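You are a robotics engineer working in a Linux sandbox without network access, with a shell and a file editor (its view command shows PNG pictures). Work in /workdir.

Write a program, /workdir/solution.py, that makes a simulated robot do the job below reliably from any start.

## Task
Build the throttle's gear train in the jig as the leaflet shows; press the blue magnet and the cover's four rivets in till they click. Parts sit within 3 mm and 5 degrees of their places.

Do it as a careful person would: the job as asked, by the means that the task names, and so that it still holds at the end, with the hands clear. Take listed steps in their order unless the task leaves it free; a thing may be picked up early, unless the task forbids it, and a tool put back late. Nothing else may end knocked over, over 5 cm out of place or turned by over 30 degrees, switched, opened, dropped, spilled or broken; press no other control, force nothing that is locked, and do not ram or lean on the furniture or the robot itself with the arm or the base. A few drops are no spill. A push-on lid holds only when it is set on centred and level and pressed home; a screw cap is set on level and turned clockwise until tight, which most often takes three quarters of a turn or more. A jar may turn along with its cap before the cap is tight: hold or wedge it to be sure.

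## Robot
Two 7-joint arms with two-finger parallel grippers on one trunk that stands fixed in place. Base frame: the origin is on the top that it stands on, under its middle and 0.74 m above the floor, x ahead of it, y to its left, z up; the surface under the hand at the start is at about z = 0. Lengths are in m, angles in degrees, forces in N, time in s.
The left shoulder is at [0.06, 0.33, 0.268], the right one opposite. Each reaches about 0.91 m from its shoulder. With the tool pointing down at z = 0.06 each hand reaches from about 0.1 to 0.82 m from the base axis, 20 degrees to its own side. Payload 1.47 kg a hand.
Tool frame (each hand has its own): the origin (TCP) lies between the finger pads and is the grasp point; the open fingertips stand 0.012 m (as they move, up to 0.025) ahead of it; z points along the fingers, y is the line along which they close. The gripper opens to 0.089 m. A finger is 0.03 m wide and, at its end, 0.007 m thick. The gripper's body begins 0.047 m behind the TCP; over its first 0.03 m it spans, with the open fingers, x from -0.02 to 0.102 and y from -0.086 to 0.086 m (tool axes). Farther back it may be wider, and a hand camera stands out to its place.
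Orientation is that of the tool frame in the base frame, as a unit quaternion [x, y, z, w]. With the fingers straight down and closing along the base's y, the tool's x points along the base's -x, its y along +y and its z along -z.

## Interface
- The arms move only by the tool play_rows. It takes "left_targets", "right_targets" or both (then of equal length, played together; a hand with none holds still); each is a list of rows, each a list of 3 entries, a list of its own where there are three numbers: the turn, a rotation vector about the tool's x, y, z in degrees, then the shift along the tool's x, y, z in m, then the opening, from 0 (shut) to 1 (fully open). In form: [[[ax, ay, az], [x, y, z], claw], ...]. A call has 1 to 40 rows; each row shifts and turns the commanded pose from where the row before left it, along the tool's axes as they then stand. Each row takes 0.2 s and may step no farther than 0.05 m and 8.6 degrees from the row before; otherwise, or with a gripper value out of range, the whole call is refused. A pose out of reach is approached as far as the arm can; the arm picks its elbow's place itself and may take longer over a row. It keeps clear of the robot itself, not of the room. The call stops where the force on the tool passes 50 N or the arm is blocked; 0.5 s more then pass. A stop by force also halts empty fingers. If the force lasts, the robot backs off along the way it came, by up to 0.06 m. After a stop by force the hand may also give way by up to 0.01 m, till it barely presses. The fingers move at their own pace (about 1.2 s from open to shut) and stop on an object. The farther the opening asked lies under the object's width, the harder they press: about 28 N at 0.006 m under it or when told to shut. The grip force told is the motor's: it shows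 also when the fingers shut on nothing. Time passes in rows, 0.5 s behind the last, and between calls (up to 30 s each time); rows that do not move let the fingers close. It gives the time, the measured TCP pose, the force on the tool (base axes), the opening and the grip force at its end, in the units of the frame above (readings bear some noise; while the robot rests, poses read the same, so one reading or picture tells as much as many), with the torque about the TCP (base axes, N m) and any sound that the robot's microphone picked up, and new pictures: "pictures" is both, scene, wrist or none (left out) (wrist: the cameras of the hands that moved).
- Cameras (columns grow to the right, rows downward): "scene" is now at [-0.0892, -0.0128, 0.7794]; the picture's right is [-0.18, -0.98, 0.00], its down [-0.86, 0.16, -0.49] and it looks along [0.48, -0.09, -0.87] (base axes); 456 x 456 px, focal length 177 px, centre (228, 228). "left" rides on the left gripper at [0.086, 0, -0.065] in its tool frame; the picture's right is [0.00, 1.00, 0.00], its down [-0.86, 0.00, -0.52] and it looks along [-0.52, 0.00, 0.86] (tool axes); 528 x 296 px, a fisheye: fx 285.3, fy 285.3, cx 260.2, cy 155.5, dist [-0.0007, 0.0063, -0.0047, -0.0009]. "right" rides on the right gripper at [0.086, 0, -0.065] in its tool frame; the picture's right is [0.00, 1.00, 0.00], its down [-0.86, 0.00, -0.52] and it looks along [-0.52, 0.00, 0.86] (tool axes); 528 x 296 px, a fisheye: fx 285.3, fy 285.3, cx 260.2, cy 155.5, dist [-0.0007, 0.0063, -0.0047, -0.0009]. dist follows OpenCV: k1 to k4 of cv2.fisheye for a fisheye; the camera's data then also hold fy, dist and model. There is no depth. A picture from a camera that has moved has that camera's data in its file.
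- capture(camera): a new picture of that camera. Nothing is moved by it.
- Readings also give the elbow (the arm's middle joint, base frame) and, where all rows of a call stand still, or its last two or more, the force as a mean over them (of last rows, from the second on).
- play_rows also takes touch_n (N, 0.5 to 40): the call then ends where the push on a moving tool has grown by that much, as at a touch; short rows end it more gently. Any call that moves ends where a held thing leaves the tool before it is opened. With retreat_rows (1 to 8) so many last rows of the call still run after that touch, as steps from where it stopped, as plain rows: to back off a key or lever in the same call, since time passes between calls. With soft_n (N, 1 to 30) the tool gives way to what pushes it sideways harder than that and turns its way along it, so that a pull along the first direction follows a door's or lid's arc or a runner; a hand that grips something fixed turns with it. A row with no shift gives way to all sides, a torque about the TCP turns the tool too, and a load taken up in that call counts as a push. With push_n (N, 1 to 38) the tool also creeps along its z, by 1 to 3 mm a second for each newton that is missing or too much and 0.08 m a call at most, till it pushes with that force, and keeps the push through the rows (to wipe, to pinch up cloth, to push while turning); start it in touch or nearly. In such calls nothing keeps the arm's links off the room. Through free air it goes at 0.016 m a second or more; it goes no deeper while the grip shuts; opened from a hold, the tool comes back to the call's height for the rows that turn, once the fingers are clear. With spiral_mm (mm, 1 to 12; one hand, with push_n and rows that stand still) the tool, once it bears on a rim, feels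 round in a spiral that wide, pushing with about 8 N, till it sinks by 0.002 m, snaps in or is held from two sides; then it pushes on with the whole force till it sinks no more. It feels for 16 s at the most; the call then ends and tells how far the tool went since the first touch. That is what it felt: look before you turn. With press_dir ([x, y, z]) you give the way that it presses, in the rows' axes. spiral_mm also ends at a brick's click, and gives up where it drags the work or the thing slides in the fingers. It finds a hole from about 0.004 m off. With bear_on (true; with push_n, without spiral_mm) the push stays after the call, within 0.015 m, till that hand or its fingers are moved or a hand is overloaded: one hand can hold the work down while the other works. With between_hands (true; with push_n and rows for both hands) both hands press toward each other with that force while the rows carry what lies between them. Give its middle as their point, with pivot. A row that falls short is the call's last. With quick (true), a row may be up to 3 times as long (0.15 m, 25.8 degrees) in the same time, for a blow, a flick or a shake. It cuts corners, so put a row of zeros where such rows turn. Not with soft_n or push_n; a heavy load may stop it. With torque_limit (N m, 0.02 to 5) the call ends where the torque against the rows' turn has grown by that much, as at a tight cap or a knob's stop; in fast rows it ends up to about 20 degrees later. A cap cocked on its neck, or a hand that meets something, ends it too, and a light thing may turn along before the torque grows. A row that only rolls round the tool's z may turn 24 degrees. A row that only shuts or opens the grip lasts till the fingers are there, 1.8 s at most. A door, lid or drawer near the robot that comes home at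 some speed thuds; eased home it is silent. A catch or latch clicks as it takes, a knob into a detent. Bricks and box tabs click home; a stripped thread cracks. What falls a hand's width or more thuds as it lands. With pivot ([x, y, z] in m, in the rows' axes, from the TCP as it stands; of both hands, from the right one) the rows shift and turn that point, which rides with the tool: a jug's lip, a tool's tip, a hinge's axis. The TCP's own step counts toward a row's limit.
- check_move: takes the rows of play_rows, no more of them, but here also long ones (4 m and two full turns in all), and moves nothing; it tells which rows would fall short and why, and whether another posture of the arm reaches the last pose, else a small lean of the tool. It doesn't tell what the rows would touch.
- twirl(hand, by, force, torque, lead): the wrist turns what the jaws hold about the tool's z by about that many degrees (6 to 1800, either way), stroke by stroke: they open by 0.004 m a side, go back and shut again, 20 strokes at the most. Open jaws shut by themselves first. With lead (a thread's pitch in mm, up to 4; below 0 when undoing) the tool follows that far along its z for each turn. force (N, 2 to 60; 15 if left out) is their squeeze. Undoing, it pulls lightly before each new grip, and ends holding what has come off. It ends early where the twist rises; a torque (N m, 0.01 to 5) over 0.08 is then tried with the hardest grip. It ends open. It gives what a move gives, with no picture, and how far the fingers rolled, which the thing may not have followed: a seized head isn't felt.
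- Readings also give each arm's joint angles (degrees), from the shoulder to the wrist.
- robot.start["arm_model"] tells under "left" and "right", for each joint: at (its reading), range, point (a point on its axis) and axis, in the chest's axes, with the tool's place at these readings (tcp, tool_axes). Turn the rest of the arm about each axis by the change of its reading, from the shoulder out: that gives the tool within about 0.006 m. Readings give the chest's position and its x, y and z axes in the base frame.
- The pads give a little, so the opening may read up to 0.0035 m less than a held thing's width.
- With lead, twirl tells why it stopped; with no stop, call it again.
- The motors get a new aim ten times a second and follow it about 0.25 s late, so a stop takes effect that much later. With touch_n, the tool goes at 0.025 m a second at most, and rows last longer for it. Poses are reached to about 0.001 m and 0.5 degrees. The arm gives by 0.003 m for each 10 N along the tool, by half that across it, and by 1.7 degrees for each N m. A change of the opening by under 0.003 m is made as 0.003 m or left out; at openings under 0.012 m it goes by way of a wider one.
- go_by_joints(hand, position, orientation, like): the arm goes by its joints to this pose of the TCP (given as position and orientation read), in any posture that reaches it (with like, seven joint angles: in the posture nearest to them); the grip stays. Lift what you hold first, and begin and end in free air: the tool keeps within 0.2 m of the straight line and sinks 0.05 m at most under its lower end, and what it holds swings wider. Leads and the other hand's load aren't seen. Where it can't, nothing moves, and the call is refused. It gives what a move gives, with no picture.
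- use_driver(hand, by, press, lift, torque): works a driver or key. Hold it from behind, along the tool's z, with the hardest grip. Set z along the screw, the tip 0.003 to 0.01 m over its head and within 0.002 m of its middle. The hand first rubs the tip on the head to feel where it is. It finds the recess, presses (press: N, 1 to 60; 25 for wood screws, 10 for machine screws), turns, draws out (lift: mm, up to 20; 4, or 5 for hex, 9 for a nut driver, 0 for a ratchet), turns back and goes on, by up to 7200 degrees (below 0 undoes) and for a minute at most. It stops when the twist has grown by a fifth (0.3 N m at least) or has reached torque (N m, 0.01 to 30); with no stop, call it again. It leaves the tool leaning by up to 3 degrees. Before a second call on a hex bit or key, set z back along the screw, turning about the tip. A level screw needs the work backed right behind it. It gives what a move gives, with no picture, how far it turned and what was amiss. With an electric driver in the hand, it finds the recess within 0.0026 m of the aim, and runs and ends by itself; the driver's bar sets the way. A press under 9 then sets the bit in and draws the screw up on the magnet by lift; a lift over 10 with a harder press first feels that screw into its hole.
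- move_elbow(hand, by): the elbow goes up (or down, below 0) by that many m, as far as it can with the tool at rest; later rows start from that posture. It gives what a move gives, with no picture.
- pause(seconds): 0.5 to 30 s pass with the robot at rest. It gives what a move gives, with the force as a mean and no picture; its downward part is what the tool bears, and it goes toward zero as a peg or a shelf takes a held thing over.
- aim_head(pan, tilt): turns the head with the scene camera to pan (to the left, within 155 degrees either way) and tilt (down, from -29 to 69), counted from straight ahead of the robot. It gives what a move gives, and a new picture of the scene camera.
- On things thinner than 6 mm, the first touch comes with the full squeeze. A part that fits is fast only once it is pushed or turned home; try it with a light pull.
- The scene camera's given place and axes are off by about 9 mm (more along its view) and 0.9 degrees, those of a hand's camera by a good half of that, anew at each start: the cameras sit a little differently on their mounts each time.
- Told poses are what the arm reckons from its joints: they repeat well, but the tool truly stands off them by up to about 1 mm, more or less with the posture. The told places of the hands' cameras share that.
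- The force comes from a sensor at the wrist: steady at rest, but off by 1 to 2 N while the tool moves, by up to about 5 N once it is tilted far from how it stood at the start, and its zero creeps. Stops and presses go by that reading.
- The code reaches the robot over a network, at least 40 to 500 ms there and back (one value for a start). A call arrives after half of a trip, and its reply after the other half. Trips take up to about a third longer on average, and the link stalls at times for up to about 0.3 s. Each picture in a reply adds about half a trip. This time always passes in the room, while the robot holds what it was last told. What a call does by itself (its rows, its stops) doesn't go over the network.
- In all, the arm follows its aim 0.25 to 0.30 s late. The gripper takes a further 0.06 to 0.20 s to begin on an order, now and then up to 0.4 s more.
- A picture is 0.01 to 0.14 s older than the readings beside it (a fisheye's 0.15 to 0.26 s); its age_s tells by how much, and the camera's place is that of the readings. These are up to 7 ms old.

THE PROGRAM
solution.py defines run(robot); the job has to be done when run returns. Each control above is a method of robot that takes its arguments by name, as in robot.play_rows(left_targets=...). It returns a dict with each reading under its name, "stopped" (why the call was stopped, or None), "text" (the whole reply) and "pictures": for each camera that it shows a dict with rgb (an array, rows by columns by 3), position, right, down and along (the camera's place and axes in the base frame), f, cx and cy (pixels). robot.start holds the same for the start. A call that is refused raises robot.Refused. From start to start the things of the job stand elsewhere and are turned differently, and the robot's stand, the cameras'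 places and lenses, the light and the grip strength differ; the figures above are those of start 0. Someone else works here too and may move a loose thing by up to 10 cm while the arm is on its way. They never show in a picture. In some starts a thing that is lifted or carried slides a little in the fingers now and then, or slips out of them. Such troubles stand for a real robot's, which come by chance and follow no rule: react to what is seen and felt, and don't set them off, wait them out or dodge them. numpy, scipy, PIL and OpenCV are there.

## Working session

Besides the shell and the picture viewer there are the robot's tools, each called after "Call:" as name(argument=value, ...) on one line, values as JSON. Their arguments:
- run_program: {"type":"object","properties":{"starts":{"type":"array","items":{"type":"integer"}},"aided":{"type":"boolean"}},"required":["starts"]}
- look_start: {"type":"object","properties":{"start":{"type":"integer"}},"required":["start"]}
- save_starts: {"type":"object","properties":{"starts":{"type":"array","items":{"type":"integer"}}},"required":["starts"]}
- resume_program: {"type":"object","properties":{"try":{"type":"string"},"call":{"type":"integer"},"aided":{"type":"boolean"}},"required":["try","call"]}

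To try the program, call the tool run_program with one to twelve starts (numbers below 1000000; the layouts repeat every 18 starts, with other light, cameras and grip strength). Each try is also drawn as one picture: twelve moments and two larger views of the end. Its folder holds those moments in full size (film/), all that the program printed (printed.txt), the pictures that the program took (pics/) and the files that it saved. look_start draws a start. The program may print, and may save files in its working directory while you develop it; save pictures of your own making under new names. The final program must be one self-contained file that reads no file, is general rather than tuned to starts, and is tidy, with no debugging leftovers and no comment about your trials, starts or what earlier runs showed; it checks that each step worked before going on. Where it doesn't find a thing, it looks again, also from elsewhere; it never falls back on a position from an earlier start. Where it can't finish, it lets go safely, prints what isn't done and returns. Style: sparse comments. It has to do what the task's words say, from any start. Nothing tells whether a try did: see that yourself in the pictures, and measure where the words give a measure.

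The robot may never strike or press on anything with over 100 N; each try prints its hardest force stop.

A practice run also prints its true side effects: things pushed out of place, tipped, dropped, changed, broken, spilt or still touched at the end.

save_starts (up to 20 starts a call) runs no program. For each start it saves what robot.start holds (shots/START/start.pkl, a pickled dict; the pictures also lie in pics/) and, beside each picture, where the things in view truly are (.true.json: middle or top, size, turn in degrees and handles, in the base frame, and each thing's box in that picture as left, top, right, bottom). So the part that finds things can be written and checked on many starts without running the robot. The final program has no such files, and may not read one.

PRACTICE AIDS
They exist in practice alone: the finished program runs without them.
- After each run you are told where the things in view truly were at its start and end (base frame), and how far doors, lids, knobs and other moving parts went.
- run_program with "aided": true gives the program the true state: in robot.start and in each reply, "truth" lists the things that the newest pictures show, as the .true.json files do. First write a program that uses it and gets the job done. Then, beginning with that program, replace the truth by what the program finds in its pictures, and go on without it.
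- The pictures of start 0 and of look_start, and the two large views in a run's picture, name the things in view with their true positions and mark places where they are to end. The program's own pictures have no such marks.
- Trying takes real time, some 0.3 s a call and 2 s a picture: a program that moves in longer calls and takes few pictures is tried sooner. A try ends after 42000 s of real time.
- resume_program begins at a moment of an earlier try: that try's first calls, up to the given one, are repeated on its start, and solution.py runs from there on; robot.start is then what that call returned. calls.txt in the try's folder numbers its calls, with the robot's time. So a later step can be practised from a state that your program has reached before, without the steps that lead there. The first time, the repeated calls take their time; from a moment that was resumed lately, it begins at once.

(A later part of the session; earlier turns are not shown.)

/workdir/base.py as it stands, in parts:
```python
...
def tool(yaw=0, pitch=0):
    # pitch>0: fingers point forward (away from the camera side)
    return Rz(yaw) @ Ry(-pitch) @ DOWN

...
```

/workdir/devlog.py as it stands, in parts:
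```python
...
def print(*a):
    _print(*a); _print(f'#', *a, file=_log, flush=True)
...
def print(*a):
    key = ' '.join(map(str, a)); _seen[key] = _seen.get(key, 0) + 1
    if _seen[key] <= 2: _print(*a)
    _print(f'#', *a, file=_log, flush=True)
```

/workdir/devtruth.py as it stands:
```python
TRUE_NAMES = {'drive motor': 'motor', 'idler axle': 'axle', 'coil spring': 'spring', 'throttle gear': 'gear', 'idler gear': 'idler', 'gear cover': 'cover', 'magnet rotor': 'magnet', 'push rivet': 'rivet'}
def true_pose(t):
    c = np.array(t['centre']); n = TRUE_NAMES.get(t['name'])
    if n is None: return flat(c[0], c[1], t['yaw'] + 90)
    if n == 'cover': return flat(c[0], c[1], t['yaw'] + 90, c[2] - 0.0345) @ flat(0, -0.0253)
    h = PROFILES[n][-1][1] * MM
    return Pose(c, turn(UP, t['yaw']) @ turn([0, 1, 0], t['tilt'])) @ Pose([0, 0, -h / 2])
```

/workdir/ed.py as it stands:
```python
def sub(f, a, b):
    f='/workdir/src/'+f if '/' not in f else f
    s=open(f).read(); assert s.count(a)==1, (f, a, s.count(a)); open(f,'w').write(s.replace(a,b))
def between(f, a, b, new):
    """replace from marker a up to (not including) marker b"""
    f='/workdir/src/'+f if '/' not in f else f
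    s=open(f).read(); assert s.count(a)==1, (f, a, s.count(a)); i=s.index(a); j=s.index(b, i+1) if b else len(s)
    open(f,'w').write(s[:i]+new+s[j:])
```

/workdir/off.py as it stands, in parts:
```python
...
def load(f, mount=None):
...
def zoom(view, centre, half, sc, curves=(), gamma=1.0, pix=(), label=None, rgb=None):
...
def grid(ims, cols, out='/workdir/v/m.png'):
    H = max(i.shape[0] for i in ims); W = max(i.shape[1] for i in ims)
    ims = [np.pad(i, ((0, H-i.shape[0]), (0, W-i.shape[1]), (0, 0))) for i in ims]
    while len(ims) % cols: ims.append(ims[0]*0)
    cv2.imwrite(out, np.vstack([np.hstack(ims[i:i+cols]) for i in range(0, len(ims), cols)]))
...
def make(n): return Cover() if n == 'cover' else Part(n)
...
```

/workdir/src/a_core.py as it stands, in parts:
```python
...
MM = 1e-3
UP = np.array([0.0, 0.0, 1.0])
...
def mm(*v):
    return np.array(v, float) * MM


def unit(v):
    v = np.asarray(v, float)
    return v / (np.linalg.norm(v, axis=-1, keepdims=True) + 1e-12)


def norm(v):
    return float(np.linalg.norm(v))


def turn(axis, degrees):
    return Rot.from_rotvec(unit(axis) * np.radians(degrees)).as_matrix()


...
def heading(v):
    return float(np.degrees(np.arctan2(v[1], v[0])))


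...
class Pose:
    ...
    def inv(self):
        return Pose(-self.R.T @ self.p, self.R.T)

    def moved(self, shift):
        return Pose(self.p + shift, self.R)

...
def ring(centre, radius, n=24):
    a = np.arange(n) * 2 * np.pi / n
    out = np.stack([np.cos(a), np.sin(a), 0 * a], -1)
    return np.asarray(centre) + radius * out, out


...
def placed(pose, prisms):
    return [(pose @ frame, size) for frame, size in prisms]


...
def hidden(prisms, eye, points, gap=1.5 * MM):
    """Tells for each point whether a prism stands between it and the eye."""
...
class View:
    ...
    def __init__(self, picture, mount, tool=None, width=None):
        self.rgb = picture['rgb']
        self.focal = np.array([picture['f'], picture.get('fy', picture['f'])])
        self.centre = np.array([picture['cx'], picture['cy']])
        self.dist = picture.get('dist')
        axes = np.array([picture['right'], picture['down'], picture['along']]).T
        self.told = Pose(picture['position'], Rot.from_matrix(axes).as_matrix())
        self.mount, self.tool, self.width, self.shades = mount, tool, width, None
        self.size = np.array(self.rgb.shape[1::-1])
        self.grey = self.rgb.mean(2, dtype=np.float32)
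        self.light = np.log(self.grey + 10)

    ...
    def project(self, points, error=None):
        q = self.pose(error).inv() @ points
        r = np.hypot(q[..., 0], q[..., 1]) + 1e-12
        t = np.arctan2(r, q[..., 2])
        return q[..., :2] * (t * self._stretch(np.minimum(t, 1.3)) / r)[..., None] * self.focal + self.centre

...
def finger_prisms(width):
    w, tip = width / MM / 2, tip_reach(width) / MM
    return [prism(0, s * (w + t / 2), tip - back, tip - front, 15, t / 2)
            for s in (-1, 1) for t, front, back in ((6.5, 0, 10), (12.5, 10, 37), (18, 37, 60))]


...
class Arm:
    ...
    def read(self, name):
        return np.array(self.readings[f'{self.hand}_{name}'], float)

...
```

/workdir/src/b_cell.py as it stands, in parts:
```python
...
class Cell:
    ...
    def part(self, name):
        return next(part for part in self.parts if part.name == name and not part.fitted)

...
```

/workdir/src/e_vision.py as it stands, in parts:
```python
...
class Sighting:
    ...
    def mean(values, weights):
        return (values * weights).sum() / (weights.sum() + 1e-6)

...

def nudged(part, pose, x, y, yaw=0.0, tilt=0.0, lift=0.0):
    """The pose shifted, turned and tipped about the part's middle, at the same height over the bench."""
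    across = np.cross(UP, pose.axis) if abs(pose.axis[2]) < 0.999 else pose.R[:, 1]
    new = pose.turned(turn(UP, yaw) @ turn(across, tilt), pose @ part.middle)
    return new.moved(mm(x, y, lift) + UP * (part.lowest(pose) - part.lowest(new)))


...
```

```bash
cd /workdir && python3 - <<'E'
from ed import *
sub('a_core.py','self.mount, self.tool, self.width, self.shades = mount, tool, width, None','self.mount, self.tool, self.width = mount, tool, width\n        self.shades = self.slopes = None')
sub('e_vision.py','''def nudged(part''','''def contour(part, pose, eye, screens=()):
    """Points on the visible edges of a round part and the edges' directions, in the part's frame."""
    local = pose.inv() @ eye
    points, along, outward = [], [], []
    for z0, z1, r, _ in part.profile:
        for z in (z0, z1):
            rim, out = ring(mm(0, 0, z), r * MM, int(10 + 3 * r))
            points, along, outward = points + [rim], along + [np.cross(UP, out)], outward + [out]
        spread = np.degrees(np.arccos(min(1, r * MM / norm(local[:2]))))
        z = np.arange(z0 + 1, z1, 2.5)[:, None] * MM * UP
        for side in (-spread, spread):
            out = turn(UP, heading(local) + side)[:, 0] + 0 * z
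            points, along, outward = points + [z + r * MM * out], along + [UP + 0 * z], outward + [out]
    points, along, outward = (np.vstack(v) for v in (points, along, outward))
    clear = ~hidden(placed(pose, part.shape) + list(screens), eye, pose @ (points + 0.3 * MM * outward), 0.6 * MM)
    return points[clear], along[clear]


def sharpness(view, points, along):
    """How clearly the picture shows an edge through each point in its direction, from 0 to 1."""
    if view.slopes is None:
        image = np.log(cv2.GaussianBlur(view.rgb.astype(np.float32), (0, 0), 0.7) + 15)
        x, y = (cv2.Sobel(image, -1, *order, ksize=1) / 2 for order in ((1, 0), (0, 1)))
        view.slopes = np.dstack([(a * b).sum(2) for a, b in ((x, x), (x, y), (y, y))])
    uv = view.project(points)
    u, v = np.moveaxis(unit(view.project(points + 1e-4 * along) - uv), -1, 0)
    xx, xy, yy = (ndi.map_coordinates(view.slopes[..., k], [uv[..., 1], uv[..., 0]], order=1) for k in range(3))
    across = np.sqrt(np.maximum(xx * v * v - 2 * xy * u * v + yy * u * u, 0))
    lengthwise = np.sqrt(np.maximum(xx + yy - across ** 2, 0))
    return np.maximum(across - lengthwise, 0) / (across + 0.12)


def nudged(part''')
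E
cat > t10.py <<'E'
from off import *
import re
name=sys.argv[1]; ims=[]; res=[]
for d in sorted(glob.glob('runs/02[23]_*')):
    L=open(d+'/log.txt').read()
    for nm in re.findall(r'# held (v_\w+(?:insert|lay)) '+name+' ', L)[:2]:
        v=load(f'{d}/{nm}.pkl'); part=make(name)
        T=min([t for t in v.truth if TRUE_NAMES.get(t['name'])==name], key=lambda t:norm(np.array(t['centre'])-v.tool.p), default=None)
        if T is None or T['tilt']>5: continue
        pose=Pose(np.array(T['centre'])-part.middle)
        pose=pose.moved(-v.tool.R[:,1]*((v.tool.inv()@pose.p)[1]))
        fing=placed(v.tool,[(f,s+mm(1,0,1,0)) for f,s in finger_prisms(v.width)])
        P,A=contour(part,pose,v.eye,fing)
        xs=np.arange(-8,8.1,0.25); ys=np.arange(-1,1.1,0.5)
        X=v.tool.R[:,0]*[1,1,0]; X=unit(X)
        sh=(xs[:,None,None]*X+ys[None,:,None]*v.tool.R[:,1])*MM
        S=sharpness(v,(pose@P)[None,None]+sh[:,:,None],A@pose.R.T)
        upright=np.abs(A[:,2])>0.5
        s=0.5*S[...,upright].mean(-1)+0.5*S[...,~upright].mean(-1)
        i,j=np.unravel_index(s.argmax(),s.shape)
        other=s.max(1)[np.abs(xs-xs[i])>1.5].max()
        print(d[5:],nm,len(P),f'x {xs[i]:.2f} y {ys[j]:.1f} s {s.max():.2f} next {other:.2f}'); res.append(xs[i])
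        ims.append(zoom(v,pose@part.middle,50 if name!='motor' else 70,3.2 if name!='motor' else 2.28,[pose@P+sh[i,j]],gamma=0.7))
print(np.mean(res),np.std(res)); grid(ims,5)
E
python3 t10.py axle
```

```text
022_start0 v_077_insert 37 x 0.25 y -1.0 s 0.50 next 0.44
022_start1 v_104_insert 41 x -0.50 y 1.0 s 0.42 next 0.40
022_start2 v_081_insert 41 x -1.50 y 1.0 s 0.31 next 0.28
022_start3 v_086_insert 46 x -0.50 y -0.5 s 0.44 next 0.39
022_start4 v_076_insert 36 x -4.50 y 0.0 s 0.34 next 0.31
022_start5 v_077_insert 39 x 0.25 y 0.5 s 0.39 next 0.33
023_start10 v_072_insert 36 x 0.75 y 0.5 s 0.55 next 0.37
023_start12 v_075_insert 42 x 5.50 y -0.5 s 0.43 next 0.41
023_start14 v_073_insert 37 x 0.00 y 0.0 s 0.39 next 0.36
023_start15 v_074_insert 38 x -2.00 y 1.0 s 0.31 next 0.26
023_start16 v_078_insert 38 x 0.00 y -1.0 s 0.44 next 0.35
023_start18 v_075_insert 37 x 1.50 y 0.5 s 0.53 next 0.46
023_start7 v_079_insert 42 x -0.50 y 0.5 s 0.50 next 0.41
023_start9 v_079_insert 39 x 1.00 y -0.5 s 0.54 next 0.38
-0.017857142857142856 2.0947730138589806
```

View /workdir/v/m.png

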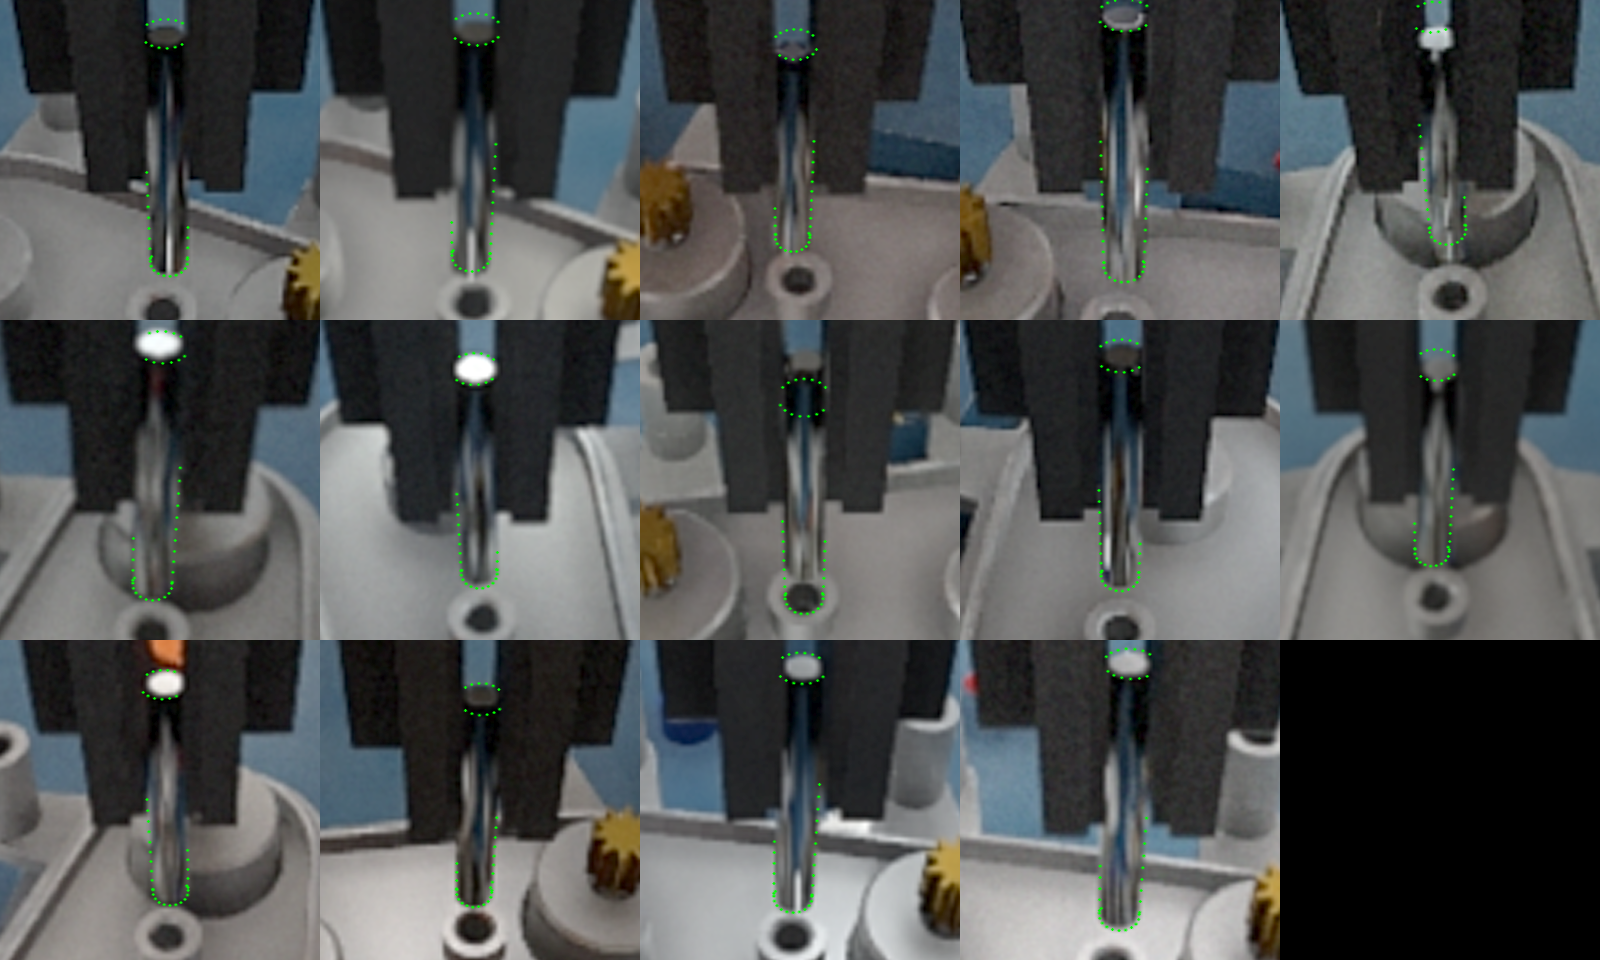

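```bash
cd /workdir && ls && wc -l src/*.py
```

```text
__pycache__
base.py
build.sh
cam.py
dev.sh
devlog.py
devresume.py
devstate.py
devtruth.py
ed.py
ex1.py
ex2.py
ex3.py
ex4.py
ex5.py
ex6.py
ex7.py
ex8.py
kin.py
lg.sh
mont.py
off.py
pics
runs
shots
sm.py
solution.py
src
start0
t1.py
t10.py
t2.py
t3.py
t4.py
t5.py
t6.py
t7.py
t8.py
t9.py
tr.py
v
  440 src/a_core.py
  248 src/b_cell.py
  153 src/c_jig.py
  142 src/d_parts.py
  221 src/e_vision.py
  117 src/f_survey.py
  160 src/g_grips.py
  244 src/h_handling.py
  104 src/i_job.py
 1829 total
```

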